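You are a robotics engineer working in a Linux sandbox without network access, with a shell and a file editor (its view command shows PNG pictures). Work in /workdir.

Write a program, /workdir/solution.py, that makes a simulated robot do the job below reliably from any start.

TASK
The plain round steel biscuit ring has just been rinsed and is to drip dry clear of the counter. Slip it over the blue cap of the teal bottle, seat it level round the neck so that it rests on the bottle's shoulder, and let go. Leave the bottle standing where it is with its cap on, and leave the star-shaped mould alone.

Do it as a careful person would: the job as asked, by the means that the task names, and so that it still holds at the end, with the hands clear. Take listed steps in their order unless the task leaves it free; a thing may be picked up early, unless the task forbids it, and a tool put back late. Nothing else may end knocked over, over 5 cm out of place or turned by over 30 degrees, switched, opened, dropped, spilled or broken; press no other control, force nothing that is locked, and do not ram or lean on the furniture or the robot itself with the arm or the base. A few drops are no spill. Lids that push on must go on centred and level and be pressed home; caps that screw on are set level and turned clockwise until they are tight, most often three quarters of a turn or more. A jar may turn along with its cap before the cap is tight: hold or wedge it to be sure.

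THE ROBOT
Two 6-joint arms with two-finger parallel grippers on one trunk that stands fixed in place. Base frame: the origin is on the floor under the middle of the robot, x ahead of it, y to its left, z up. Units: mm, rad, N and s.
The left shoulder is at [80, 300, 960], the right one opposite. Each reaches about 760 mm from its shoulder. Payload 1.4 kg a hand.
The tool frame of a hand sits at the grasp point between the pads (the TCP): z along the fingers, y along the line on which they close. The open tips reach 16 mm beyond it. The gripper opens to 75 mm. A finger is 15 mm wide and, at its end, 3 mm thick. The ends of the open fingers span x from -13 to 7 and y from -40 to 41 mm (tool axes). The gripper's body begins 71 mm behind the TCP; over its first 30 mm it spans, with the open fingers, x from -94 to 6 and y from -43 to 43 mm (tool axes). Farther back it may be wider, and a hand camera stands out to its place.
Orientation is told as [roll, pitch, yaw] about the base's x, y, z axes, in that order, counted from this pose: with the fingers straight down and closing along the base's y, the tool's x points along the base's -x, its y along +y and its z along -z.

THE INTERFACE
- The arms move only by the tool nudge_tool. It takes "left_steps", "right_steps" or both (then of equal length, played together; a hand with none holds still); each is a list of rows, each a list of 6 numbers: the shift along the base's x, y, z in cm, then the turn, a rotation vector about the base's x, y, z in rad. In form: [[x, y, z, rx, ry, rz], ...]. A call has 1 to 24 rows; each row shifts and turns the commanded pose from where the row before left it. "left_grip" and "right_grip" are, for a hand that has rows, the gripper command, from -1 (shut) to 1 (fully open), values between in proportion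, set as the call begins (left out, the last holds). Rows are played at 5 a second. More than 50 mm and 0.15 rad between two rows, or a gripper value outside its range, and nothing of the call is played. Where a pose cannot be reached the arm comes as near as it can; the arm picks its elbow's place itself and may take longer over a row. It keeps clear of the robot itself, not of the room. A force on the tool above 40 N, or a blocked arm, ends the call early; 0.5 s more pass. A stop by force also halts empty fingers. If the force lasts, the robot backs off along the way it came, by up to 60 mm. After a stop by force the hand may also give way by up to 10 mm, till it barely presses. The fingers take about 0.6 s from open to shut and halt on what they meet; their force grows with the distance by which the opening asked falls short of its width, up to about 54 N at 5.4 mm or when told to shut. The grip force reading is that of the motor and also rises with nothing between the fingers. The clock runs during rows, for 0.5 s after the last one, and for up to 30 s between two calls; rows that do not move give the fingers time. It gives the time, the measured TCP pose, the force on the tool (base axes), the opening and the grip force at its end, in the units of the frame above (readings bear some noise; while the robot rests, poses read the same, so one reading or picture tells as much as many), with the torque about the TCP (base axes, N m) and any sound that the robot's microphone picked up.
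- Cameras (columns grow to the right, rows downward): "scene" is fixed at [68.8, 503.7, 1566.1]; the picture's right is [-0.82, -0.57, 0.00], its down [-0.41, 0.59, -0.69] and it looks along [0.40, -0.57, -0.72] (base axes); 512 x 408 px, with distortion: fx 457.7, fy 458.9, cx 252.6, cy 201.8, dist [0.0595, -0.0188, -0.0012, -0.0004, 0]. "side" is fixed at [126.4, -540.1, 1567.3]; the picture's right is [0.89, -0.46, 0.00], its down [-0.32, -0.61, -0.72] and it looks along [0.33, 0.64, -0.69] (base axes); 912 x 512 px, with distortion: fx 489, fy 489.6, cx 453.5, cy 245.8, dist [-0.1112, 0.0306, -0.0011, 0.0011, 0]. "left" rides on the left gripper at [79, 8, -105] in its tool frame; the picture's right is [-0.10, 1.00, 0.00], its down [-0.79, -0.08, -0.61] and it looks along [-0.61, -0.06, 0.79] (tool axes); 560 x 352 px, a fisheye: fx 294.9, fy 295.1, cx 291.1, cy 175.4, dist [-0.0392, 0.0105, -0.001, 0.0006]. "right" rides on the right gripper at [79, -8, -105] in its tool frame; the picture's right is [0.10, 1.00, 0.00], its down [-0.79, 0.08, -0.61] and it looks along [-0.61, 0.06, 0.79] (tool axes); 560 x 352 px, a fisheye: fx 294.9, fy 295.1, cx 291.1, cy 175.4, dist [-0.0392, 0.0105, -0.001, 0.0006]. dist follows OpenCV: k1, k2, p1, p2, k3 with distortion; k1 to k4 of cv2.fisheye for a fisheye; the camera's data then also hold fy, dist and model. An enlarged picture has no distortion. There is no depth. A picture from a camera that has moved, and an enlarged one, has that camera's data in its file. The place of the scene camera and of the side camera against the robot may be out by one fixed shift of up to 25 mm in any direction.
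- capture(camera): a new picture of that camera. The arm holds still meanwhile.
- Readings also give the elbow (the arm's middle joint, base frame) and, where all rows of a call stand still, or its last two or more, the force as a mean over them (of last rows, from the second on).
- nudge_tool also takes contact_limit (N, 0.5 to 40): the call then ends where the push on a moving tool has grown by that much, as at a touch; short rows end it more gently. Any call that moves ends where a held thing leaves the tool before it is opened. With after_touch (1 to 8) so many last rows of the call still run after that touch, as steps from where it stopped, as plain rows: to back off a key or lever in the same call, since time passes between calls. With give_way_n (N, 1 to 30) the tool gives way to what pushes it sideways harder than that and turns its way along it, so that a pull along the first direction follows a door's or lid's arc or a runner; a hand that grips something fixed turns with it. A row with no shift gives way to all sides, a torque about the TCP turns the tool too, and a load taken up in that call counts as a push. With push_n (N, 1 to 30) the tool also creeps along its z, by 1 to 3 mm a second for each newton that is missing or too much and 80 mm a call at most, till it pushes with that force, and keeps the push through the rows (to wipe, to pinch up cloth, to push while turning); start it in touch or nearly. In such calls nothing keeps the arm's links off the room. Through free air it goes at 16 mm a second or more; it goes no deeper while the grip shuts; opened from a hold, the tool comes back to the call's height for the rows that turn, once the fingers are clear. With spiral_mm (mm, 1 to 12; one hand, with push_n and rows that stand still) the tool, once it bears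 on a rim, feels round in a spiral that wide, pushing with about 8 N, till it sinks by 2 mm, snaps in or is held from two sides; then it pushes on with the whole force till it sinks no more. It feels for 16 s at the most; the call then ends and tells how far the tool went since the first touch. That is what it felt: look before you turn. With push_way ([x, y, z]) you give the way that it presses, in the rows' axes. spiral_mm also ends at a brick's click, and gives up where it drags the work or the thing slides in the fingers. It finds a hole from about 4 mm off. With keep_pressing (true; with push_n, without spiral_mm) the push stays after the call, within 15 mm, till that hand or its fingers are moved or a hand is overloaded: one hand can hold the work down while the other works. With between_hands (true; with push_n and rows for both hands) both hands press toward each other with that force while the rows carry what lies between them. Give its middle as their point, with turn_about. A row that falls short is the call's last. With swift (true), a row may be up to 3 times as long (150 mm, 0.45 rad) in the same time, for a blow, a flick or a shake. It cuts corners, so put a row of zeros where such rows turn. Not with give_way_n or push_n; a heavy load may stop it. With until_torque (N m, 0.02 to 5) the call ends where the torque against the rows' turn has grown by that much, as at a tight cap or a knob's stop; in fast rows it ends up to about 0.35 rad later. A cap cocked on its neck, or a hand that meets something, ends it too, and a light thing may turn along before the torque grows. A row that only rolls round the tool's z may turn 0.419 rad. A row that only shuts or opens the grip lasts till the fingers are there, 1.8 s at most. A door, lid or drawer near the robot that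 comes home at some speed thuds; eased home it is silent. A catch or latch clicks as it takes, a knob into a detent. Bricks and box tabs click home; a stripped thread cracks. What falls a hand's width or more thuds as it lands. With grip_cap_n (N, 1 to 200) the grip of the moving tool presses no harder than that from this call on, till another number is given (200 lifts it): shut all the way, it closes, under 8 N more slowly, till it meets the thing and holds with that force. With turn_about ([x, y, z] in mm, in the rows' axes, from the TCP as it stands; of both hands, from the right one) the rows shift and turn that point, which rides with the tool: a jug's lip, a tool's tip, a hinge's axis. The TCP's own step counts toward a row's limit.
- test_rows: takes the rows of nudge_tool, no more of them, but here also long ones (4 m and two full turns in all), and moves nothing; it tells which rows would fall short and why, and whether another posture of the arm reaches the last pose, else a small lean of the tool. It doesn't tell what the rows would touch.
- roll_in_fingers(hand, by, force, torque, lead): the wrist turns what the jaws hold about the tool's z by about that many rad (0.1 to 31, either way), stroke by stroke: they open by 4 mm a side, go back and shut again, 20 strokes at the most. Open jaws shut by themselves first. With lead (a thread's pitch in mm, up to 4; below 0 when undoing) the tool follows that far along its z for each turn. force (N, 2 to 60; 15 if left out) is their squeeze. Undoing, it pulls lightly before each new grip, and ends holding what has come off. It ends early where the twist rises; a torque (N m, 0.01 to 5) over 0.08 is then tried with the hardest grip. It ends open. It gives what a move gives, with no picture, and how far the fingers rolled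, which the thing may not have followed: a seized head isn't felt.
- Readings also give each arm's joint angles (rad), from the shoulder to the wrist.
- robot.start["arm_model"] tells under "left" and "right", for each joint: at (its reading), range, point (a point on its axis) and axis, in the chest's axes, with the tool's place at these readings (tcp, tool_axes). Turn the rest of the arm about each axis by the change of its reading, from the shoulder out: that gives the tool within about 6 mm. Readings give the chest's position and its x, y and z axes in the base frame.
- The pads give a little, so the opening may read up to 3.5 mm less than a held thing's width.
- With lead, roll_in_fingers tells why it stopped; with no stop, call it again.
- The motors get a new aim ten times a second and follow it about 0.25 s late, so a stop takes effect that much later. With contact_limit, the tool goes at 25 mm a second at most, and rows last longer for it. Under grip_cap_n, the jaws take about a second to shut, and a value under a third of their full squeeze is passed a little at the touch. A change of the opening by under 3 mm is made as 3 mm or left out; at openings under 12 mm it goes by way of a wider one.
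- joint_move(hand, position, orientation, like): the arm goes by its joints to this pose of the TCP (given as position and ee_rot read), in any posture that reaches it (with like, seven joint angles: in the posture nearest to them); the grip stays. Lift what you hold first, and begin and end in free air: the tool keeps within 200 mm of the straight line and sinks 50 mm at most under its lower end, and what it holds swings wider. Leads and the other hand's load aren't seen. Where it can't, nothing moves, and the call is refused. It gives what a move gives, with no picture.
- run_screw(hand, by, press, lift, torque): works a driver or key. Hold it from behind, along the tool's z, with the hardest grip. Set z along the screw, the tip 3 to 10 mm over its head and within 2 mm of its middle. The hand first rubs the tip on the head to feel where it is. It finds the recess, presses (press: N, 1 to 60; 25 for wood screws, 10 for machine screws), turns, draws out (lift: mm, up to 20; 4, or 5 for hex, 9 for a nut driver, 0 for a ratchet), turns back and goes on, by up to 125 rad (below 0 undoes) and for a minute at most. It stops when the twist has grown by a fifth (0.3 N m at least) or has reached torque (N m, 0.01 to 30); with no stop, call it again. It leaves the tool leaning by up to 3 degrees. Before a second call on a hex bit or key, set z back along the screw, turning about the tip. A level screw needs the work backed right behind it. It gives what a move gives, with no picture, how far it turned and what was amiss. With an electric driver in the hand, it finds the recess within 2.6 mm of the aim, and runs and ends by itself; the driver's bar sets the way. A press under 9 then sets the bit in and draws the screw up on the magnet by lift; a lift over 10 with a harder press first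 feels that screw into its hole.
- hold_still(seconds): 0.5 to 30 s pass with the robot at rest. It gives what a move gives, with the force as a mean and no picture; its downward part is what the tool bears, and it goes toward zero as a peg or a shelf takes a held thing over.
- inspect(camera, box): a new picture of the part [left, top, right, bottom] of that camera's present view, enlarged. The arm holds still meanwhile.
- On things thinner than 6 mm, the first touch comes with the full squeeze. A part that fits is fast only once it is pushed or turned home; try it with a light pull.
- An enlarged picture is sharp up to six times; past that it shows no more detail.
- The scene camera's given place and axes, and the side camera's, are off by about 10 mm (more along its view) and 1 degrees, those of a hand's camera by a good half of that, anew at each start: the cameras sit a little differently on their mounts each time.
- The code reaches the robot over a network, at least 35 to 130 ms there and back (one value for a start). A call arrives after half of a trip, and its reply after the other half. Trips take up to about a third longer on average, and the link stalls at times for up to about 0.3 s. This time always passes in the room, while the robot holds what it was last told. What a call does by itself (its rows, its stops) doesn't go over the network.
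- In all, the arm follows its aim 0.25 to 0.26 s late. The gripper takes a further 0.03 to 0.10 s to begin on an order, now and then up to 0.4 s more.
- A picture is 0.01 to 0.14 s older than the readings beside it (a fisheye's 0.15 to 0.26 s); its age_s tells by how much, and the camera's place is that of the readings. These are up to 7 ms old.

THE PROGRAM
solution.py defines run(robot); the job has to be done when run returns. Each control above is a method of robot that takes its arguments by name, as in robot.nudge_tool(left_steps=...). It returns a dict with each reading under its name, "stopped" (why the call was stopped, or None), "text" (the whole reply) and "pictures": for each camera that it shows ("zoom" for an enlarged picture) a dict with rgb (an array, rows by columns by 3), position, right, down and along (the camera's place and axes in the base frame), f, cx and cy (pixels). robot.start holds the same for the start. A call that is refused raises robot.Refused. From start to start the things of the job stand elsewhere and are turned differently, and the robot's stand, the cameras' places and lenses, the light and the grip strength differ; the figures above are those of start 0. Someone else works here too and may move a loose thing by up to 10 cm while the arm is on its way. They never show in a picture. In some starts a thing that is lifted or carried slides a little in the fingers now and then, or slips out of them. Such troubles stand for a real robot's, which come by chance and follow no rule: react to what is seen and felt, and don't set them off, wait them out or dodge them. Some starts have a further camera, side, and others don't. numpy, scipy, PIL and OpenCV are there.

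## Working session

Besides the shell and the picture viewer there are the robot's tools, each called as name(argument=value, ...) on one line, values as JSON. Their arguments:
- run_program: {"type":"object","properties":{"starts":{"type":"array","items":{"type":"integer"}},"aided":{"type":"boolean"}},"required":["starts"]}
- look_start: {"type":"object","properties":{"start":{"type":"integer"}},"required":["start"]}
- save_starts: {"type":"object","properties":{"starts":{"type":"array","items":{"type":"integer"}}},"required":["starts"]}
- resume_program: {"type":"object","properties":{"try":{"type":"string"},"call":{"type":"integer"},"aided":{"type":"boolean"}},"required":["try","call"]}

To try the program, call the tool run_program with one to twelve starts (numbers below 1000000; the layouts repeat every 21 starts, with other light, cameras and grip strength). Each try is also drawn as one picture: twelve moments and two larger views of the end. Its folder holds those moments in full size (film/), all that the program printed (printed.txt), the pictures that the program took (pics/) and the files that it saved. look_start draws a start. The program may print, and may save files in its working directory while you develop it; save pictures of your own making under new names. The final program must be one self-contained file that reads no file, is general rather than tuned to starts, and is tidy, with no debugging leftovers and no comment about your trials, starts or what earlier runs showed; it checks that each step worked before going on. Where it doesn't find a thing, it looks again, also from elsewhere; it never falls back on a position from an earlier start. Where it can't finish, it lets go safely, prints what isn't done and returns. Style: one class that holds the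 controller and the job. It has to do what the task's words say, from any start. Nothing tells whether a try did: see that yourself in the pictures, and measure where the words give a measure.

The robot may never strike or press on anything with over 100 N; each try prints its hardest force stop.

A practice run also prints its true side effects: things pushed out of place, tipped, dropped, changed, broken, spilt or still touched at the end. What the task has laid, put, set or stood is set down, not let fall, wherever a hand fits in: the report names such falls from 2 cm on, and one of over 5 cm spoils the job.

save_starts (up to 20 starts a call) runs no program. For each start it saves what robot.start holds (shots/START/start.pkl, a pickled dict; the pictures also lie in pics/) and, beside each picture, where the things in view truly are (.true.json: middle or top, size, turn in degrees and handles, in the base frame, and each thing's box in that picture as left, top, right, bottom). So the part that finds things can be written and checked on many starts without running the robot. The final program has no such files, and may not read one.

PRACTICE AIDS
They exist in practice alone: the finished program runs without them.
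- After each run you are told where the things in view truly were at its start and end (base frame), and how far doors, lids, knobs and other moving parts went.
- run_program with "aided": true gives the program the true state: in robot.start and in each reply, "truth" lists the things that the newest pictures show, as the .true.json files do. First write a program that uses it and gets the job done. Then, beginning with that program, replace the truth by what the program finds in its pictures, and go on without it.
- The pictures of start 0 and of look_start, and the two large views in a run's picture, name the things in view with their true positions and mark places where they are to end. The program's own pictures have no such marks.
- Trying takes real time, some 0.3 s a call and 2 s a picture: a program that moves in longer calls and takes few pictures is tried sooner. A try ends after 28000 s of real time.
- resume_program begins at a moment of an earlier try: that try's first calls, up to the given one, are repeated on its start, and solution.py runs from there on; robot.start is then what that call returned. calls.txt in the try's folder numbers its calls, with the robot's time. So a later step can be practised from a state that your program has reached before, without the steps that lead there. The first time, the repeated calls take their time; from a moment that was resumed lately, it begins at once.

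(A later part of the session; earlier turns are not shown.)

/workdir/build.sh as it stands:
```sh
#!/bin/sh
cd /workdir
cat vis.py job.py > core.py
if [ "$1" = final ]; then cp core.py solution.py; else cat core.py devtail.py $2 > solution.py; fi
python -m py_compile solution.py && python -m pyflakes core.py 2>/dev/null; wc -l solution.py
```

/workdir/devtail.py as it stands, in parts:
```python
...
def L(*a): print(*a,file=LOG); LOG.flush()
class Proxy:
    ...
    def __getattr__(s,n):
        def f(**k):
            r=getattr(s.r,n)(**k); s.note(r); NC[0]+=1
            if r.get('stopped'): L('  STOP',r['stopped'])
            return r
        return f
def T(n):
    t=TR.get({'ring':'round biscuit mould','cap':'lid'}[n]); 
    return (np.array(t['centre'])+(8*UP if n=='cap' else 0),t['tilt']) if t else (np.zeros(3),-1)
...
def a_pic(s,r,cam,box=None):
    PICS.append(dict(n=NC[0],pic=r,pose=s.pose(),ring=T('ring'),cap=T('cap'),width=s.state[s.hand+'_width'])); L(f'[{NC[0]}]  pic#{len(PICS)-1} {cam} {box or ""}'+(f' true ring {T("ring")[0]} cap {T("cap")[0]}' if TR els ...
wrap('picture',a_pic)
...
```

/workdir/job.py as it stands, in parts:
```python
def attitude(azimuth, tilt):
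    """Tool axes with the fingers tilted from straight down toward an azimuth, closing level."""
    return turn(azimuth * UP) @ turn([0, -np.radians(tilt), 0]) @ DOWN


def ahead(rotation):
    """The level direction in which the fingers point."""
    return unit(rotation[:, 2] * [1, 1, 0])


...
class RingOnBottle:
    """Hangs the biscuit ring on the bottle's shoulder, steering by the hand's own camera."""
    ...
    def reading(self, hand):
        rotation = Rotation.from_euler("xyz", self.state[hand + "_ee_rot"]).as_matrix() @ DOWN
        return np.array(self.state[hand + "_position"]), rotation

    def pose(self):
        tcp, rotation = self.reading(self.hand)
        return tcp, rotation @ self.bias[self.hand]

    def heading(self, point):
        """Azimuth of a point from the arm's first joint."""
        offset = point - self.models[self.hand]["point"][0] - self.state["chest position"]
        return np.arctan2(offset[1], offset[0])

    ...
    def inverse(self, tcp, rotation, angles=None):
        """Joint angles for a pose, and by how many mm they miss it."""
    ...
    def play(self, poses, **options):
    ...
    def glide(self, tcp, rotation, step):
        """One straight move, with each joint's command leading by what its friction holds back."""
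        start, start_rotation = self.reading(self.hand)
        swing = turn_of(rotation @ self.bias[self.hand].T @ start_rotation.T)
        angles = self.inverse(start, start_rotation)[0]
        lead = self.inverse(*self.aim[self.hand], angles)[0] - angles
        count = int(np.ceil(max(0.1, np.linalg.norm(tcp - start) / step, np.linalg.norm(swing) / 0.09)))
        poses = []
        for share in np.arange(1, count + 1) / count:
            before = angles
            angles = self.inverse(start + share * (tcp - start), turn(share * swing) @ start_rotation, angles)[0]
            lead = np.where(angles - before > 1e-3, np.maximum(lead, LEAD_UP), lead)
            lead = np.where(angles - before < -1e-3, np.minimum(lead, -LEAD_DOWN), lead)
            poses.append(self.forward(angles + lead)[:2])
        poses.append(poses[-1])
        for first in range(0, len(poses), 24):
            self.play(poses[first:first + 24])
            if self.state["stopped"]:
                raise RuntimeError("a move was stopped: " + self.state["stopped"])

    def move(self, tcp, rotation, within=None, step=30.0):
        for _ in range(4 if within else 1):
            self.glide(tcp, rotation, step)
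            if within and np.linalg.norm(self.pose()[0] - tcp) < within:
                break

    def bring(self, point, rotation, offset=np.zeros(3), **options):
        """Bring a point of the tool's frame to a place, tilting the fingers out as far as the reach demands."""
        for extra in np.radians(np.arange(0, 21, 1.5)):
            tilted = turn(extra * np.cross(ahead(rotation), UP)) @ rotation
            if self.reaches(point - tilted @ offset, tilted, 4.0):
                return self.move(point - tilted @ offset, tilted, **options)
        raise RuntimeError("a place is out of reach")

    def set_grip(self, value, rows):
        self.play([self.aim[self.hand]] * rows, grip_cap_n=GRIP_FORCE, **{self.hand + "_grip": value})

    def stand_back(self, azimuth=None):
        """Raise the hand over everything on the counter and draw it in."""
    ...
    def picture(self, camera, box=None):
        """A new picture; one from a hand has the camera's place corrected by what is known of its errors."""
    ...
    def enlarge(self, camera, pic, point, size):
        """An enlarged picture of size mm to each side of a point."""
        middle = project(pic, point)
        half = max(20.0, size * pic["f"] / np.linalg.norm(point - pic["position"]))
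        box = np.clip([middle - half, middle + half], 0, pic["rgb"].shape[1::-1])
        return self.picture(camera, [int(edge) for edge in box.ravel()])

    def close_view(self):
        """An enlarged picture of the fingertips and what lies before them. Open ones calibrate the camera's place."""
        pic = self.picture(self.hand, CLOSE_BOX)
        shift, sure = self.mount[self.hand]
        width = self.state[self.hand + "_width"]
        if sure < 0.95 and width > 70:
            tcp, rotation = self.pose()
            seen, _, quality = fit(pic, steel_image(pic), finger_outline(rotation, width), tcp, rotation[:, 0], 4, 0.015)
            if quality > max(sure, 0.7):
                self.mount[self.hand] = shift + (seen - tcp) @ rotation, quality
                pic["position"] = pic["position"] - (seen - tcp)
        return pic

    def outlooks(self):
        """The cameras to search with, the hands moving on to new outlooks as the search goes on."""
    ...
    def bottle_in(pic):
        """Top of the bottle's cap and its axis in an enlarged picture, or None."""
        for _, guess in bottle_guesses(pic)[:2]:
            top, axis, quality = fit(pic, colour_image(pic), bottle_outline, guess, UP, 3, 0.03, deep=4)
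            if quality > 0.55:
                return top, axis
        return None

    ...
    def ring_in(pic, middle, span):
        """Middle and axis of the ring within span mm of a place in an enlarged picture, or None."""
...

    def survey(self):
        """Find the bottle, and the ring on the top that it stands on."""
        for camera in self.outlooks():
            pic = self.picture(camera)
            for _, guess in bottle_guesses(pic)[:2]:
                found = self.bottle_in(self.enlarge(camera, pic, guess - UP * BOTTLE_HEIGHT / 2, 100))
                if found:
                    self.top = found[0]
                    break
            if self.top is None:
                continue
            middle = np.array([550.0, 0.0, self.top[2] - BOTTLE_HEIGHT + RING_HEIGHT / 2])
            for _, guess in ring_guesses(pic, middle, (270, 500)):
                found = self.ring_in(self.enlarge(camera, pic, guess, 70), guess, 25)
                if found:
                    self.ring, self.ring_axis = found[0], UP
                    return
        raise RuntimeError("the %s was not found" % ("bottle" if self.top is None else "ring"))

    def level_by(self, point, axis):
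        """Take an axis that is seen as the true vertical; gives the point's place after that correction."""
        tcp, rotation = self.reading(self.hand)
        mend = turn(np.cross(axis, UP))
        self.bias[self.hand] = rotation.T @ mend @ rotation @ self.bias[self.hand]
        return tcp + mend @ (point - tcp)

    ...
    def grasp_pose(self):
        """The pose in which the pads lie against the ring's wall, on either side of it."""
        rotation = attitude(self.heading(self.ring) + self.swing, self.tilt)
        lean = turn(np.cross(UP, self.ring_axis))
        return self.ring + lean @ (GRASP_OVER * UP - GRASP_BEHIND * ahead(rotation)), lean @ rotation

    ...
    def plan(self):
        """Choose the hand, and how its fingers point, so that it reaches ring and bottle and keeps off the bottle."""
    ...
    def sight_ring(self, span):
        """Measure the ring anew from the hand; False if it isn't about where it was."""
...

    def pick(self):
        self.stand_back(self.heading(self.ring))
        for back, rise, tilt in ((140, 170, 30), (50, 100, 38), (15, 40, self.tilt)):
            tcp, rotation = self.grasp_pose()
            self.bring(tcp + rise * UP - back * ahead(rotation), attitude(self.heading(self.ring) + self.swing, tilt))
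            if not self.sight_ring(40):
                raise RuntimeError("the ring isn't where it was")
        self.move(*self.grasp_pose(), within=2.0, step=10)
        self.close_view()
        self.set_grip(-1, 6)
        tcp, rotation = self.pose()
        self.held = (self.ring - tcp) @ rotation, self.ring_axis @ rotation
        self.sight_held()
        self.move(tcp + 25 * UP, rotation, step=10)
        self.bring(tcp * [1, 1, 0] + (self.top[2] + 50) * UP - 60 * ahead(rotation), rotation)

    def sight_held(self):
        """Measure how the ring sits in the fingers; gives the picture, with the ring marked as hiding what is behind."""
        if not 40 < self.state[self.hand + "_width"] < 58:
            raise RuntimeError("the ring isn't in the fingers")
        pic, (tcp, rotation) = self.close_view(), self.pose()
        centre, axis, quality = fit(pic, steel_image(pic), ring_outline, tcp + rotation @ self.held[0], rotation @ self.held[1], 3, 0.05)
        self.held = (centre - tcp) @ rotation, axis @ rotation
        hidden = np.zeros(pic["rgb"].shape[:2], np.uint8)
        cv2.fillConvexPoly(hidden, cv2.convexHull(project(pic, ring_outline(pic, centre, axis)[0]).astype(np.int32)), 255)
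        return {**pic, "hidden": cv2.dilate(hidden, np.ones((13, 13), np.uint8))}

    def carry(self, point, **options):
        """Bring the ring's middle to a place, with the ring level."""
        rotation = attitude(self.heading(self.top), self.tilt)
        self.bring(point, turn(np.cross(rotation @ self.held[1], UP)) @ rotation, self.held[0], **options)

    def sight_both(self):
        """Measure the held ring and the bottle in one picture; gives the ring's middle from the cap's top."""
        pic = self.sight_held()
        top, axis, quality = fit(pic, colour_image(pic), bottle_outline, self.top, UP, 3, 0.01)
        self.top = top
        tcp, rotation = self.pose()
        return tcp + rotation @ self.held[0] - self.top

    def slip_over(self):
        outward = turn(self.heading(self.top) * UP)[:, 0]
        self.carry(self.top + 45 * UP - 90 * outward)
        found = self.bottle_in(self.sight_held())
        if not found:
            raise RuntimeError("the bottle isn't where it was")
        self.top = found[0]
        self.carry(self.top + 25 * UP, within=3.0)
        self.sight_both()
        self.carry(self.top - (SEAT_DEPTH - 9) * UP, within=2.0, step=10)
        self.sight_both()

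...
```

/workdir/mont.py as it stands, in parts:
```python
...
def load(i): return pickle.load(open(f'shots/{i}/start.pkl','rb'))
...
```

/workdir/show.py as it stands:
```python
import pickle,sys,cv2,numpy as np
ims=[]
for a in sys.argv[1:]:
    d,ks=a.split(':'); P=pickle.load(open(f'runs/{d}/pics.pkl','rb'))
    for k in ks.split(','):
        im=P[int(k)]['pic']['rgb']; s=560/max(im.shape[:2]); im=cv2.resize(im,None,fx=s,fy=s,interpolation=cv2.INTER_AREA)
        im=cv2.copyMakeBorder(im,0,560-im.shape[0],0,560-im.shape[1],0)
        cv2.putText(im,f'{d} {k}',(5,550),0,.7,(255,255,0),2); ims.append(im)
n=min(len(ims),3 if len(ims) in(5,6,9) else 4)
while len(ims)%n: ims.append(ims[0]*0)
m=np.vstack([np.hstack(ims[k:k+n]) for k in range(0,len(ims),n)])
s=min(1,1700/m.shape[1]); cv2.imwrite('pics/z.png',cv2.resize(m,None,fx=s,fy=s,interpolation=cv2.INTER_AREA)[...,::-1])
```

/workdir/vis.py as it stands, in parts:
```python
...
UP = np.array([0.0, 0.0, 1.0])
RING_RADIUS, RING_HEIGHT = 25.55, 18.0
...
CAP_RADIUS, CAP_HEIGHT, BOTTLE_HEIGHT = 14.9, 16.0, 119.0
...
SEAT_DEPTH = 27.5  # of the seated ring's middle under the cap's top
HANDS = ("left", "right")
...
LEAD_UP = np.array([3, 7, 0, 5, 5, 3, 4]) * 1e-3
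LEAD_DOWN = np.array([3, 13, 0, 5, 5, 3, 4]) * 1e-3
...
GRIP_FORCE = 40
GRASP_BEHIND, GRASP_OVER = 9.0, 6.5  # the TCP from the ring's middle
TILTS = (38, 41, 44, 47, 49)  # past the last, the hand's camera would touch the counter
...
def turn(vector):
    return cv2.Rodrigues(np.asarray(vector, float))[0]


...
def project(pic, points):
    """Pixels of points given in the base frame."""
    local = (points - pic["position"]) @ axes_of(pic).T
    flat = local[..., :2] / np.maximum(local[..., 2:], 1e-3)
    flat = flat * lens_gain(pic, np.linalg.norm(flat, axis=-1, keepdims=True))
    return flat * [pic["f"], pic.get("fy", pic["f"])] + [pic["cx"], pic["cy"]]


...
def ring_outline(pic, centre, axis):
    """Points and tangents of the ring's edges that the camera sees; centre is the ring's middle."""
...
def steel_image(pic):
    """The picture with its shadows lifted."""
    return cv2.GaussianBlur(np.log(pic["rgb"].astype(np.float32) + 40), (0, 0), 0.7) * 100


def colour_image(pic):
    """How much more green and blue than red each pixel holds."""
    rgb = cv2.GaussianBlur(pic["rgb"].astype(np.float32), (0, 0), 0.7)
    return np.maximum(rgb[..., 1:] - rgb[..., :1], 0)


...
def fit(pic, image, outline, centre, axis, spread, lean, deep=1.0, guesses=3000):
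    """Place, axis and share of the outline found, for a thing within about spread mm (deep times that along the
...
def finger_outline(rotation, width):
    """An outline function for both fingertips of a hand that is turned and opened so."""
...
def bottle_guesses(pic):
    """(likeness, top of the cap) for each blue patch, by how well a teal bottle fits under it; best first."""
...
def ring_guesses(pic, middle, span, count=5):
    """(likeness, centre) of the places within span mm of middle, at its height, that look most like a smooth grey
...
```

```bash
cd /workdir && python - <<'E'
import pickle,numpy as np
from PIL import Image,ImageDraw
q0,D=pickle.load(open('runs/008_start0/exp.pkl','rb'))
print(D[3][5][:1500])
np.set_printoptions(suppress=True,precision=1,linewidth=200)
for k in (0,1,3,4,5):
    E=[d for d in D if d[0]==k]
    print('joint',k)
    print(' cmd ',' '.join('%3.0f'%((d[1]-q0)[k]*1e3) for d in E))
    print(' ik  ',' '.join('%3.0f'%((d[2]-q0)[k]*1e3) for d in E))
    print(' read',' '.join('%3.0f'%((d[3]-q0)[k]*1e3) for d in E))
    print(' others ptp',np.ptp([d[2] for d in E],axis=0)*1e3,np.ptp([d[3] for d in E],axis=0)*1e3)
E
```

```text
clock: 10.8
left_position: [561.7, 347.7, 1060.6]
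left_ee_rot: [0.0, -0.698, 0.1]
left_contact_force: [-4.0, 1.0, -2.1]
left_ft_torque: [0.03, 0.0, 0.0]
left_width: 75.1
left_gripper_force: 0.0
left_joint angles: [-0.094, 0.487, 0.0, 1.002, 0.953, 1.574, 0.003]
left_elbow: [202.9, 313.0, 1192.9]
right_position: [306.3, -299.7, 884.7]
right_ee_rot: [-0.005, -0.003, 0.009]
right_contact_force: [-0.4, 0.0, 0.3]
right_ft_torque: [0.01, 0.0, 0.05]
right_width: 75.1
right_gripper_force: 0.1
right_joint angles: [0.005, 0.138, 0.0, 2.065, 0.935, 1.576, -0.003]
right_elbow: [116.2, -300.0, 1221.0]
left joints allow a turn about the tool's z of: [2.094, -2.094]
chest position: [0.2, 0.0, 960.0]
chest axes: [[1.0, 0.0, 0.0], [0.0, 1.0, 0.0], [0.0, 0.0, 1.0]]
joint 0
 cmd    2   4   6   8  10  12  14  14  14  12  10   8   6   4   2   0  -2  -4  -6  -8 -10 -12 -14 -14 -14 -12 -10  -8  -6  -4  -2   0
 ik     6   6   7   9  10  10  11  12  12  11  10   9   8   7   7   6   3  -0  -0  -3  -4  -7 -10 -11 -10 -10  -9  -7  -6  -5  -5  -5
 read   5   7   7   9  10  10  12  12  12  12  10   9   7   7   7   7   4  -0  -0  -2  -3  -7 -10 -10 -10 -10  -9  -7  -5  -5  -5  -5
 others ptp [22.8  2.9  0.   5.6  5.1  3.6  4. ] [22.  0.  0.  2.  4.  2.  5.]
joint 1
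 cmd    2   4   6   8  10  12  14  16  18  20  22  24  26  26  26  24  22  20  18  16  14  12  10   8   6   4   2   0  -2  -4  -6  -8 -10 -12 -14 -16 -18 -20 -22 -24 -26 -26 -26 -24 -22 -20 -18 -16 -14 -12 -10  -8  -6  -4  -2   0
 ik     2   2   0   1   1   1   1   9   9   7   7   8  23  23  24  24  22  23  22  23  20  19  16  19  19  15  15  14  14  10  10  11   9   4   4  -2  -4  -4  -4  -5  -5  -7  -8  -7  -7  -8 -10  -9  -8  -6  -6  -7  -9  -9 -10  -9
 read   1   1   1   1   3   3   3   8   8   8   8   8  24  24  24  24  24  24  24  24  18  20  18  20  20  15  15  15  15  10  10  10  10   4   4  -3  -3  -3  -3  -4  -6  -6  -6  -8  -8  -8 -10 -10  -6  -6  -6  -6  -8  -6  -6  -6
 others ptp [ 4.2 34.1  0.  28.5 21.6  3.4  5.8] [ 3. 34.  0. 26. 23.  3.  5.]
joint 3
 cmd    2   4   6   8  10  12  14  14  14  12  10   8   6   4   2   0  -2  -4  -6  -8 -10 -12 -14 -14 -14 -12 -10  -8  -6  -4  -2   0
 ik     5   5   8  11  12  10  13  14  15  12   6   6   7   7   6  -4  -5  -5 -11 -10 -20 -20 -19 -19 -19 -19 -19 -10  -2  -3  -0  -3
 read   2   2   9   9   9  11  13  13  13  13   6   6   7   6   2  -3  -3  -3 -14 -14 -17 -21 -21 -21 -21 -21 -21 -10  -5  -5  -1  -7
 others ptp [ 3.4  8.8  0.  35.2 13.3  4.9  2.5] [ 4.  7.  0. 34. 10.  5.  0.]
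joint 4
 cmd    2   4   6   8  10  12  14  14  14  12  10   8   6   4   2   0  -2  -4  -6  -8 -10 -12 -14 -14 -14 -12 -10  -8  -6  -4  -2   0
 ik     3   3   3   6   7   6   7   7   7   7   8  10  11   7   9   9   5   7   3   3   5 -18 -18 -18 -18 -18  -5  -5  -5  -4  -2  -2
 read   6   6   4   7   7   7   7   7   7   7   7  11   9   9  11  11   7   7   2   2   4 -15 -15 -15 -15 -15  -5  -5  -5  -1  -1  -1
 others ptp [ 2.7  6.3  0.  23.9 29.6  2.6  2.3] [ 4.  5.  0. 21. 26.  0.  0.]
joint 5
 cmd    2   4   6   8  10  12  14  14  14  12  10   8   6   4   2   0  -2  -4  -6  -8 -10 -12 -14 -14 -14 -12 -10  -8  -6  -4  -2   0
 ik     2   2   2   1  10  11  12  12  12  12  11  11  12  10   5   5   5  -3  -3  -3  -4  -4  -3  -3  -3  -3  -3  -3  -4  -4  -4  -5
 read   2   2   2   2  11  11  11  11  11  11  11  11  13  13   7   6   6  -3  -3  -3  -3  -3  -3  -3  -3  -3  -3  -3  -3  -3  -3  -3
 others ptp [ 4.5  6.1  0.  22.6 16.  17.4  3.6] [ 6.  2.  0. 21. 12. 16.  4.]
```

```bash
cd /workdir && python - <<'E'
s=open('job.py').read()
def rep(a,b):
    global s
    assert s.count(a)==1,(s.count(a),a)
    s=s.replace(a,b)
rep('''        lead = self.inverse(*self.aim[self.hand], angles)[0] - angles
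''','''        lead = np.clip(self.inverse(*self.aim[self.hand], angles)[0] - angles, -LEAD_DOWN, LEAD_UP)
''')
rep('''            lead = np.where(angles - before > 1e-3, np.maximum(lead, LEAD_UP), lead)
            lead = np.where(angles - before < -1e-3, np.minimum(lead, -LEAD_DOWN), lead)
''','''            lead = np.select([angles - before > 1e-3, angles - before < -1e-3], [LEAD_UP, -LEAD_DOWN], lead)
''')
rep("        poses.append(poses[-1])\n","        poses += poses[-1:] * 3\n")
rep('''finger_outline(rotation, width), tcp, rotation[:, 0], 4, 0.015)
            if quality > max(sure, 0.7):''','''finger_outline(rotation, width), tcp, rotation[:, 0],
                                   4, 0.015, deep=2.5, guesses=12000)
            if quality > max(sure, 0.78):''')
i=s.index("    def survey(self):"); j=s.index("    def level_by(")
s=s[:i]+'''    def find_bottle(self, camera, pic):
        for _, guess in bottle_guesses(pic)[:2]:
            found = self.bottle_in(self.enlarge(camera, pic, guess - UP * BOTTLE_HEIGHT / 2, 100))
            if found:
                self.top = found[0]
                return True
        return False

    def find_ring(self, camera, pic):
        """Search the counter, as far as the arms reach, for the ring."""
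        middle = np.array([550.0, 0.0, self.top[2] - BOTTLE_HEIGHT + RING_HEIGHT / 2])
        for _, guess in ring_guesses(pic, middle, (270, 500)):
            found = self.ring_in(self.enlarge(camera, pic, guess, 70), guess, 25)
            if found:
                self.ring, self.ring_axis = found[0], UP
                return True
        return False

    def survey(self):
        for camera in self.outlooks():
            pic = self.picture(camera)
            self.find_bottle(camera, pic)
            if self.top is not None and self.find_ring(camera, pic):
                return
        raise RuntimeError("the %s was not found" % ("bottle" if self.top is None else "ring"))

'''+s[j:]
i=s.index("    def pick(self):"); j=s.index("    def sight_held(")
s=s[:i]+'''    def hover(self, back, rise, tilt):
        tcp, rotation = self.grasp_pose()
        self.bring(tcp + rise * UP - back * ahead(rotation), attitude(self.heading(self.ring) + self.swing, tilt))
        if not self.sight_ring(45):
            raise RuntimeError("the ring isn't where it was")
        self.top[2] = self.ring[2] - RING_HEIGHT / 2 + BOTTLE_HEIGHT

    def measure_ring(self, centre, axis):
        """The ring's middle and axis where it is expected close before the camera, and the picture."""
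        pic = self.close_view()
        centre, axis, quality = fit(pic, steel_image(pic), ring_outline, centre, axis, 3, 0.05)
        if quality < 0.45:
            raise RuntimeError("the ring isn't seen at the fingers")
        hidden = np.zeros(pic["rgb"].shape[:2], np.uint8)
        cv2.fillConvexPoly(hidden, cv2.convexHull(project(pic, ring_outline(pic, centre, axis)[0]).astype(np.int32)), 255)
        return centre, axis, {**pic, "hidden": cv2.dilate(hidden, np.ones((13, 13), np.uint8))}

    def grasp(self):
        """Bring the pads to either side of the ring and shut them."""
        for _ in range(3):
            self.move(*self.grasp_pose(), within=2.0, step=10)
            self.ring = self.measure_ring(self.ring, self.ring_axis)[0]
            if np.linalg.norm(self.grasp_pose()[0] - self.pose()[0]) < 3.0:
                break
        self.set_grip(-1, 6)
        tcp, rotation = self.pose()
        self.held = (self.ring - tcp) @ rotation, self.ring_axis @ rotation
        self.sight_held()

    def pick(self):
        self.stand_back(self.heading(self.ring))
        self.hover(170, 170, 32)
        self.find_bottle(self.hand, self.picture(self.hand))
        self.plan()
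        self.hover(50, 100, 38)
        self.hover(15, 40, self.tilt)
        self.grasp()
        tcp, rotation = self.pose()
        self.move(tcp + 25 * UP, rotation, step=10)
        self.bring(tcp * [1, 1, 0] + (self.top[2] + 50) * UP - 60 * ahead(rotation), rotation)

'''+s[j:]
i=s.index("    def sight_held("); j=s.index("    def carry(")
s=s[:i]+'''    def sight_held(self):
        """Measure how the ring sits in the fingers; gives the picture, with the ring marked as hiding what is behind."""
        if not 40 < self.state[self.hand + "_width"] < 58:
            raise RuntimeError("the ring isn't in the fingers")
        tcp, rotation = self.pose()
        self.ring, self.ring_axis, pic = self.measure_ring(tcp + rotation @ self.held[0], rotation @ self.held[1])
        self.held = (self.ring - tcp) @ rotation, self.ring_axis @ rotation
        return pic

'''+s[j:]
rep('''        outward = turn(self.heading(self.top) * UP)[:, 0]
        self.carry(self.top + 45 * UP - 90 * outward)
''','''        self.bring(self.top, attitude(self.heading(self.top), self.tilt), np.array([3.0, 0.0, 72.0]))
''')
open('job.py','w').write(s)
s=open('vis.py').read()
rep("GRASP_BEHIND, GRASP_OVER = 9.0, 6.5","GRASP_BEHIND, GRASP_OVER = 9.0, 5.5")
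open('vis.py','w').write(s)
s=open('devtail.py').read()
rep('''L(f'[{NC[0]}]  pic#{len(PICS)-1} {cam} {box or ""}'+''','''L(f'[{NC[0]}]  pic#{len(PICS)-1} {cam} {"zoom" if box else ""}'+(f' camoff {(r["position"]-s.pose()[0])@s.pose()[1]+s.mount[s.hand][0]}' if cam in HANDS else '')+''')
rep("            if r.get('stopped'): L('  STOP',r['stopped'])","            if r.get('stopped'): L('  STOP',r['stopped'])\n            for l in r.get('text','').split('\\n'):\n                if n=='nudge_tool' and not l.startswith(('left','right','clock','chest')): L('  TEXT',l[:300])")
open('devtail.py','w').write(s)
E
cat > exp2.py <<'E'


def run(robot):
    j=RingOnBottle(Proxy(robot)); S=open('seat.txt','w')
    def P(*a): print(*a,file=S); S.flush()
    try:
        j.survey(); j.plan(); j.pick(); j.slip_over()
        Z=turn(j.heading(j.top)*UP)
        def st(tag):
            r=j.sight_both(); P('  ',tag,'rel',r@Z,'ax',np.degrees((j.ring_axis@Z)[:2]),'true',(T('ring')[0]-T('cap')[0])@Z,T('ring')[1],'F',np.array(j.state[j.hand+'_contact_force'])@Z,'cap',T('cap')[0],T('cap')[1])
        for off,mode in (((0,0),'p4'),((3,0),'p4'),((-3,0),'p15'),((0,3),'p15'),((3,0),'push'),((0,-3),'push'),((-3,0),'push')):
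            P(off,mode); o=Z@np.r_[off,0.]
            j.carry(j.top-(SEAT_DEPTH-7)*UP+o,within=2.0,step=10); st('pre ')
            if mode=='push':
                j.play([j.aim[j.hand]]*10,push_n=4,push_way=[0,0,-1],give_way_n=1); P(j.state['text'][-200:].replace('\n','|'))
                j.aim[j.hand]=j.reading(j.hand)
            else: j.carry(j.top-(SEAT_DEPTH+int(mode[1:]))*UP+o,step=4)
            st('seat')
            j.set_grip(1,4)
            c,a,pic=j.measure_ring(j.ring,j.ring_axis); j.ring,j.ring_axis=c,a
            j.top=fit(pic,colour_image(pic),bottle_outline,j.top,UP,3,.01)[0]
            P('   open rel',(c-j.top)@Z,'ax',np.degrees((a@Z)[:2]),'true',(T('ring')[0]-T('cap')[0])@Z,T('ring')[1])
            j.swing=0; j.grasp(); st('grip')
            j.carry(j.top-(SEAT_DEPTH-12)*UP,step=10); j.sight_both()
    except Exception: L(traceback.format_exc()); print(traceback.format_exc()[-300:])
    finally: pickle.dump(PICS,open('pics.pkl','wb'))
E
./build.sh dev exp2.py
```

```text
755 solution.py
```

run_program(starts=[1,8], aided=true)

```text
start 1: the program ran to its end; ended at 14 s after 13 calls; force stops 0; side effects: none; picture: runs/009_start1/film.png
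truly, at the start (base frame, mm): round biscuit mould middle [590.0, 40.0, 909.0], turned -90.0 degrees; hand gel bottle middle [530.0, 170.0, 958.0], turned -90.0 degrees; coin middle [550.0, -200.0, 901.0], turned -90.0 degrees; fried pastel middle [582.0, 342.0, 916.0], turned -85.0 degrees; lid middle [530.0, 170.0, 1011.0], turned -90.0 degrees; pastel tray middle [580.0, 450.0, 907.0], turned -90.0 degrees; fried pastel middle [579.0, 450.0, 916.0], turned -87.0 degrees; debit card middle [520.0, -50.0, 900.0], turned -78.0 degrees; fried pastel middle [580.0, 559.0, 916.0], turned -88.0 degrees; star biscuit mould middle [630.0, -93.0, 909.0], turned -90.0 degrees; cash drawer middle [646.0, -500.0, 941.0], slid to 0.0 (shut 0.0, open 272.0); terminal confirm key middle [707.0, -198.0, 931.0], slid to -0.0 (shut 0.0, open 4.0); till zero key middle [630.0, -512.0, 1045.0], slid to -0.0 (shut 0.0, open 4.0); terminal zero key middle [707.0, -170.0, 931.0], slid to -0.0 (shut 0.0, open 4.0); till one key middle [662.0, -480.0, 1045.0], slid to -0.0 (shut 0.0, open 4.0); terminal clear key middle [707.0, -142.0, 931.0], slid to -0.0 (shut 0.0, open 4.0)
truly, at the end (base frame, mm): round biscuit mould middle [590.0, 40.0, 909.0], turned -90.0 degrees; hand gel bottle middle [530.0, 170.0, 958.0], turned -90.0 degrees; debit card middle [520.0, -50.0, 900.0], turned -78.0 degrees; lid middle [530.0, 170.0, 1011.0], turned -90.0 degrees; star biscuit mould middle [630.0, -93.0, 909.0], turned -90.0 degrees; terminal clear key middle [707.0, -142.0, 931.0], slid to -0.0 (shut 0.0, open 4.0); terminal seven key middle [732.0, -142.0, 931.0], slid to -0.0 (shut 0.0, open 4.0); coin middle [550.0, -200.0, 901.0], turned -90.0 degrees; terminal zero key middle [707.0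, -170.0, 931.0], slid to -0.0 (shut 0.0, open 4.0); terminal four key middle [757.0, -142.0, 931.0], slid to -0.0 (shut 0.0, open 4.0); terminal eight key middle [732.0, -170.0, 931.0], slid to -0.0 (shut 0.0, open 4.0); clear cake dome middle [840.0, 120.0, 958.0], turned -90.0 degrees; strawberry cake middle [840.0, 120.0, 942.0], turned -90.0 degrees; terminal confirm key middle [707.0, -198.0, 931.0], slid to -0.0 (shut 0.0, open 4.0); black cake base middle [840.0, 120.0, 910.0], turned -90.0 degrees; terminal one key middle [782.0, -142.0, 931.0], slid to -0.0 (shut 0.0, open 4.0)
truly, parts that move: cash drawer slides from 0 (shut) to 272 (open) mm: 0 at the start, 0 to 0 on the way, 0 at the end; terminal confirm key slides from 0 (shut) to 4 (open) mm: -0 at the start, -0 to -0 on the way, -0 at the end; till zero key slides from 0 (shut) to 4 (open) mm: -0 at the start, -0 to -0 on the way, -0 at the end; terminal zero key slides from 0 (shut) to 4 (open) mm: -0 at the start, -0 to -0 on the way, -0 at the end; till one key slides from 0 (shut) to 4 (open) mm: -0 at the start, -0 to -0 on the way, -0 at the end; terminal clear key slides from 0 (shut) to 4 (open) mm: -0 at the start, -0 to -0 on the way, -0 at the end; terminal nine key slides from 0 (shut) to 4 (open) mm: -0 at the start, -0 to -0 on the way, -0 at the end; terminal seven key slides from 0 (shut) to 4 (open) mm: -0 at the start, -0 to -0 on the way, -0 at the end
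  File "solution.py", line 705, in g
    r=f(s,*a,**k)
  File "solution.py", line 612, in pick
    self.hover(15, 40, self.tilt)
    ~~~~~~~~~~^^^^^^^^^^^^^^^^^^^
  File "solution.py", line 581, in hover
    raise RuntimeError("the ring isn't where it was")
RuntimeError: the ring isn't where it was

start 8: the program ran to its end; ended at 237 s after 179 calls; force stops 0; side effects: teal bottle was pushed out of place; teal bottle is still touched; picture: runs/009_start8/film.png
truly, at the start (base frame, mm): round biscuit mould middle [640.0, -110.0, 909.0], turned -90.0 degrees; hand gel bottle middle [580.0, 20.0, 958.0], turned -90.0 degrees; debit card middle [570.0, -200.0, 900.0], turned -78.0 degrees; coin middle [600.0, -350.0, 901.0], turned -90.0 degrees; pastel tray middle [630.0, 300.0, 907.0], turned -90.0 degrees; fried pastel middle [629.0, 300.0, 916.0], turned -87.0 degrees; fried pastel middle [630.0, 409.0, 916.0], turned -88.0 degrees; fried pastel middle [632.0, 192.0, 916.0], turned -85.0 degrees; star biscuit mould middle [680.0, -243.0, 909.0], turned -90.0 degrees; lid middle [580.0, 20.0, 1011.0], turned -90.0 degrees; terminal clear key middle [757.0, -292.0, 931.0], slid to -0.0 (shut 0.0, open 4.0); terminal zero key middle [757.0, -320.0, 931.0], slid to -0.0 (shut 0.0, open 4.0); terminal confirm key middle [757.0, -348.0, 931.0], slid to -0.0 (shut 0.0, open 4.0); warm display switch middle [579.0, 630.0, 945.0], turned to 0.0 degrees (shut 0.0, open 60.0); terminal seven key middle [782.0, -292.0, 931.0], slid to -0.0 (shut 0.0, open 4.0); terminal eight key middle [782.0, -320.0, 931.0], slid to -0.0 (shut 0.0, open 4.0)
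truly, at the end (base frame, mm): round biscuit mould middle [626.0, 44.0, 991.0], turned -77.0 degrees; hand gel bottle middle [626.0, 44.0, 958.0], turned -89.0 degrees; lid middle [626.0, 44.0, 1011.0], turned -89.0 degrees; fried pastel middle [632.0, 192.0, 916.0], turned -85.0 degrees; pastel tray middle [630.0, 300.0, 907.0], turned -90.0 degrees; fried pastel middle [629.0, 300.0, 916.0], turned -87.0 degrees; debit card middle [570.0, -200.0, 900.0], turned -78.0 degrees; fried pastel middle [630.0, 409.0, 916.0], turned -88.0 degrees; clear cake dome middle [890.0, -30.0, 958.0], turned -90.0 degrees; star biscuit mould middle [680.0, -243.0, 909.0], turned -90.0 degrees; strawberry cake middle [890.0, -30.0, 942.0], turned -90.0 degrees; black cake base middle [890.0, -30.0, 910.0], turned -90.0 degrees; terminal clear key middle [757.0, -292.0, 931.0], slid to -0.0 (shut 0.0, open 4.0); terminal seven key middle [782.0, -292.0, 931.0], slid to -0.0 (shut 0.0, open 4.0); warm display switch middle [579.0, 630.0, 945.0], turned to 0.0 degrees (shut 0.0, open 60.0); terminal four key middle [807.0, -292.0, 931.0], slid to -0.0 (shut 0.0, open 4.0)
truly, parts that move: terminal clear key slides from 0 (shut) to 4 (open) mm: -0 at the start, -0 to -0 on the way, -0 at the end; terminal zero key slides from 0 (shut) to 4 (open) mm: -0 at the start, -0 to -0 on the way, -0 at the end; terminal confirm key slides from 0 (shut) to 4 (open) mm: -0 at the start, -0 to -0 on the way, -0 at the end; warm display switch turns from 0 (shut) to 60 (open) degrees: 0 at the start, 0 to 0 on the way, 0 at the end; terminal seven key slides from 0 (shut) to 4 (open) mm: -0 at the start, -0 to -0 on the way, -0 at the end; terminal eight key slides from 0 (shut) to 4 (open)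 mm: -0 at the start, -0 to -0 on the way, -0 at the end; terminal four key slides from 0 (shut) to 4 (open) mm: -0 at the start, -0 to -0 on the way, -0 at the end
    ~~~~~~~^^
  File "solution.py", line 604, in grasp
    self.sight_held()
    ~~~~~~~~~~~~~~~^^
  File "solution.py", line 705, in g
    r=f(s,*a,**k)
  File "solution.py", line 621, in sight_held
    raise RuntimeError("the ring isn't in the fingers")
RuntimeError: the ring isn't in the fingers
```

```bash
cd /workdir && cat runs/009_start8/seat.txt | cut -c1-200; sed -n 7,34p runs/009_start1/log.txt | cut -c1-170; grep -E "TEXT|STOP" runs/009_start8/log.txt | sort | uniq -c | sort -rn | head; python show.py 009_start1:-2,-1 009_start8:-9,-1
```

```text
(0, 0) p4
   pre  rel [ -1.   -0.1 -17.8] ax [0.1 0.2] true [  5.3  -0.9 -18. ] 0 F [3.5 0.6 1.3] cap [ 580.   20. 1019.] 0
   seat rel [ -1.5  -0.  -25.3] ax [-0.4  0.2] true [  1.7  -1.  -25. ] 0 F [ 6.8 -0.5  3.9] cap [ 583.   22. 1019.] 0
   open rel [ -2.4  -0.8 -27.6] ax [ 7.1 -2.1] true [  3.1  -0.7 -28. ] 9
   grip rel [  0.5  -0.4 -27.6] ax [ 8.2 -2.1] true [  3.1  -0.7 -27. ] 9 F [-1.4  0.   1.4] cap [ 583.   22. 1019.] 0
(3, 0) p4
   pre  rel [  2.3   0.1 -16.8] ax [-0.3 -0.3] true [  5.    0.5 -17. ] 0 F [-5.8 -0.2 -1.5] cap [ 583.   21. 1019.] 0
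   seat rel [ -1.6   0.6 -27.5] ax [-0.7 -0. ] true [  0.   0. -27.] 1 F [ 2.9 -0.6  3.3] cap [ 589.   25. 1019.] 0
   open rel [ -3.7   0.2 -27.7] ax [ 0.1 -0.2] true [  0.   0. -27.] 0
   grip rel [ -3.3   0.2 -27.4] ax [ 0.1 -0. ] true [  0.5   0.9 -27. ] 0 F [ 1.6 -0.5  1.7] cap [ 589.   25. 1019.] 0
(-3, 0) p15
   pre  rel [ -7.5   2.  -25.5] ax [ 0.4 -0.1] true [  1.4   0.3 -25. ] 1 F [ 1.5 -0.4 -0.9] cap [ 589.   25. 1019.] 0
   seat rel [ -3.3   0.2 -27.1] ax [-1.8 -0.2] true [  0.9  -0.5 -27. ] 2 F [6.  0.8 4.4] cap [ 595.   29. 1019.] 0
   open rel [ -4.1  -0.4 -27.5] ax [-0.4 -0.5] true [  0.9  -0.5 -27. ] 1
   grip rel [ -3.3  -0.1 -27.5] ax [ 0.6 -1.2] true [  0.   0. -27.] 1 F [ 0.7 -0.6  1.5] cap [ 596.   29. 1019.] 0
(0, 3) p15
   pre  rel [ -0.8   2.9 -20.6] ax [0.1 0. ] true [  2.9   2.9 -20. ] 0 F [ 0.7 -0.1  2.1] cap [ 596.   29. 1019.] 0
   seat rel [  2.3   5.4 -26.4] ax [-1.9  0.4] true [  0.   0. -27.] 2 F [ 5.5 -0.6  3.5] cap [ 601.   34. 1019.] 0
   open rel [ -2.8   0.7 -27.6] ax [0.6 0.2] true [  0.5   0.9 -27. ] 1
   grip rel [ -5.7   0.2 -21.1] ax [-5.8  0.4] true [ -3.1   0.7 -21. ] 6 F [-2.8 -0.5 -0.3] cap [ 605.   35. 1019.] 0
(3, 0) push
   pre  rel [ -1.   -0.  -18.4] ax [-10.6  -0.3] true [  2.2  -0.2 -18. ] 10 F [-5.3  0.4 -1.1] cap [ 610.   38. 1019.] 0
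lbow: [256.0, -185.0, 1123.0]|right joints allow a turn about the tool's z of: [2.094, -2.094]|chest position: [-0.0, 0.0, 960.1]|chest axes: [[1.0, 0.0, 0.0001], [0.0, 1.0, 0.0], [-0.0001, 0.0, 1.0]]
   seat rel [  2.8  -1.2 -28.5] ax [-12.   -0.3] true [ -3.6  -0.2 -27. ] 12 F [7.6 0.3 3.8] cap [ 620.   43. 1019.] 0
   open rel [  1.5  -1.2 -28.9] ax [-11.   -0.2] true [ -4.5   0.4 -28. ] 11
   grip rel [  4.1  -0.6 -26.2] ax [-9.4 -0.1] true [ -5.3   0.9 -25. ] 9 F [-0.3 -0.3 -1.2] cap [ 624.   44. 1019.] 0
(0, -3) push
   pre  rel [ -5.2   0.5 -25.8] ax [-3.3  0.1] true [ -1.4  -0.3 -26. ] 3 F [-6.7  1.5 -1.3] cap [ 621.   43. 1019.] 0
lbow: [260.9, -181.9, 1115.9]|right joints allow a turn about the tool's z of: [2.094, -2.094]|chest position: [-0.0, 0.0, 960.1]|chest axes: [[1.0, 0.0, 0.0001], [0.0, 1.0, 0.0], [-0.0001, 0.0, 1.0]]
   seat rel [ -3.4   0.6 -27.3] ax [-5.5  0.1] true [ -1.7   1.  -27. ] 5 F [5.1 0.4 4.8] cap [ 628.   46. 1019.] 0
   open rel [ -6.2   1.  -26.9] ax [-3.9  0.2] true [ -0.9   0.5 -27. ] 3
plan left 38 0
[3] pick t=0.0
[3] stand_back t=0.0
[4]  to [306.1 298.4 985. ] tilt 15.0 err [-1.5 -0.4  0. ] [-0.1 -0.1  0.2] F [0.6, 0.7, -1.6] w 75.0
[5]  to [ 358.5  158.9 1073.4] tilt 30.0 err [0.7 0.  0.1] [0.2 0.1 0.1] F [-0.7, 0.4, -0.8] w 75.0
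[6]  to [ 429.7  125.2 1073.7] tilt 32.0 err [-1.3  1.8 -0.6] [ 0.2  0.2 -0.2] F [-4.3, 2.9, -2.5] w 75.0
[7]  pic#3 left zoom camoff [  78.9    7.5 -105.2] true ring [590.  40. 909.] cap [ 530.  170. 1019.]
    fit None [ 413.2  135.3 1076.8] ax [-44.6  20. ] q 0.77
    fit ring [577.   38.6 919.1] err [-13.   -1.4  10.1] ax [0.4 0.1] true 0 q 0.86
    bias [-0.2 -0.4  0.1] mount [0. 0. 0.]
[8]  pic#4 left  camoff [  78.9    7.5 -105.2] true ring [590.  40. 909.] cap [ 530.  170. 1019.]
[9]  pic#5 left zoom camoff [  78.9    7.5 -105.2] true ring [590.  40. 909.] cap [ 530.  170. 1019.]
    fit cap [ 525.2  169.6 1026.9] err [-4.8 -0.4  7.9] ax [-0.3  0.2] true 0 q 0.67
plan left 38 0
[10]  to [ 525.5   65.3 1025.6] tilt 38.0 err [-0.8  1.5  1.6] [-0.1 -0.1 -0. ] F [-6.4, 3.9, -1.7] w 75.0
[11]  pic#6 left zoom camoff [  78.6    7.5 -105.3] true ring [590.  40. 909.] cap [ 530.  170. 1019.]
    fit None [ 509.2   75.6 1028.8] ax [-40.8  19.5] q 0.80
    fit ring [594.4  32.7 917.9] err [ 4.4 -7.3  8.9] ax [ 0.  -0.1] true 0 q 0.82
    bias [-0.1 -0.4  0.1] mount [ 13.    0.9 -12.3]
[12]  to [572.9  43.3 963.5] tilt 38.0 err [-0.5 -1.   3.4] [-0.3 -0.3 -0.1] F [-2.6, 2.4, -0.2] w 75.0
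[13]  pic#7 left zoom camoff [  79.     7.6 -105.3] true ring [590.  40. 909.] cap [ 530.  170. 1019.]
    fit None [572.7  42.2 966.9] ax [-40.9  19.1] q 0.84
    fit ring [575.5  73.6 911.9] err [-14.5  33.6   2.9] ax [-0.8 -2.2] true 0 q 0.30
Traceback (most recent call last):
  File "solution.py", line 736, in run
    j.survey(); j.plan(); j.pick(); j.slip_over()
                          ~~~~~~^^
  File "solution.py", line 705, in g
```

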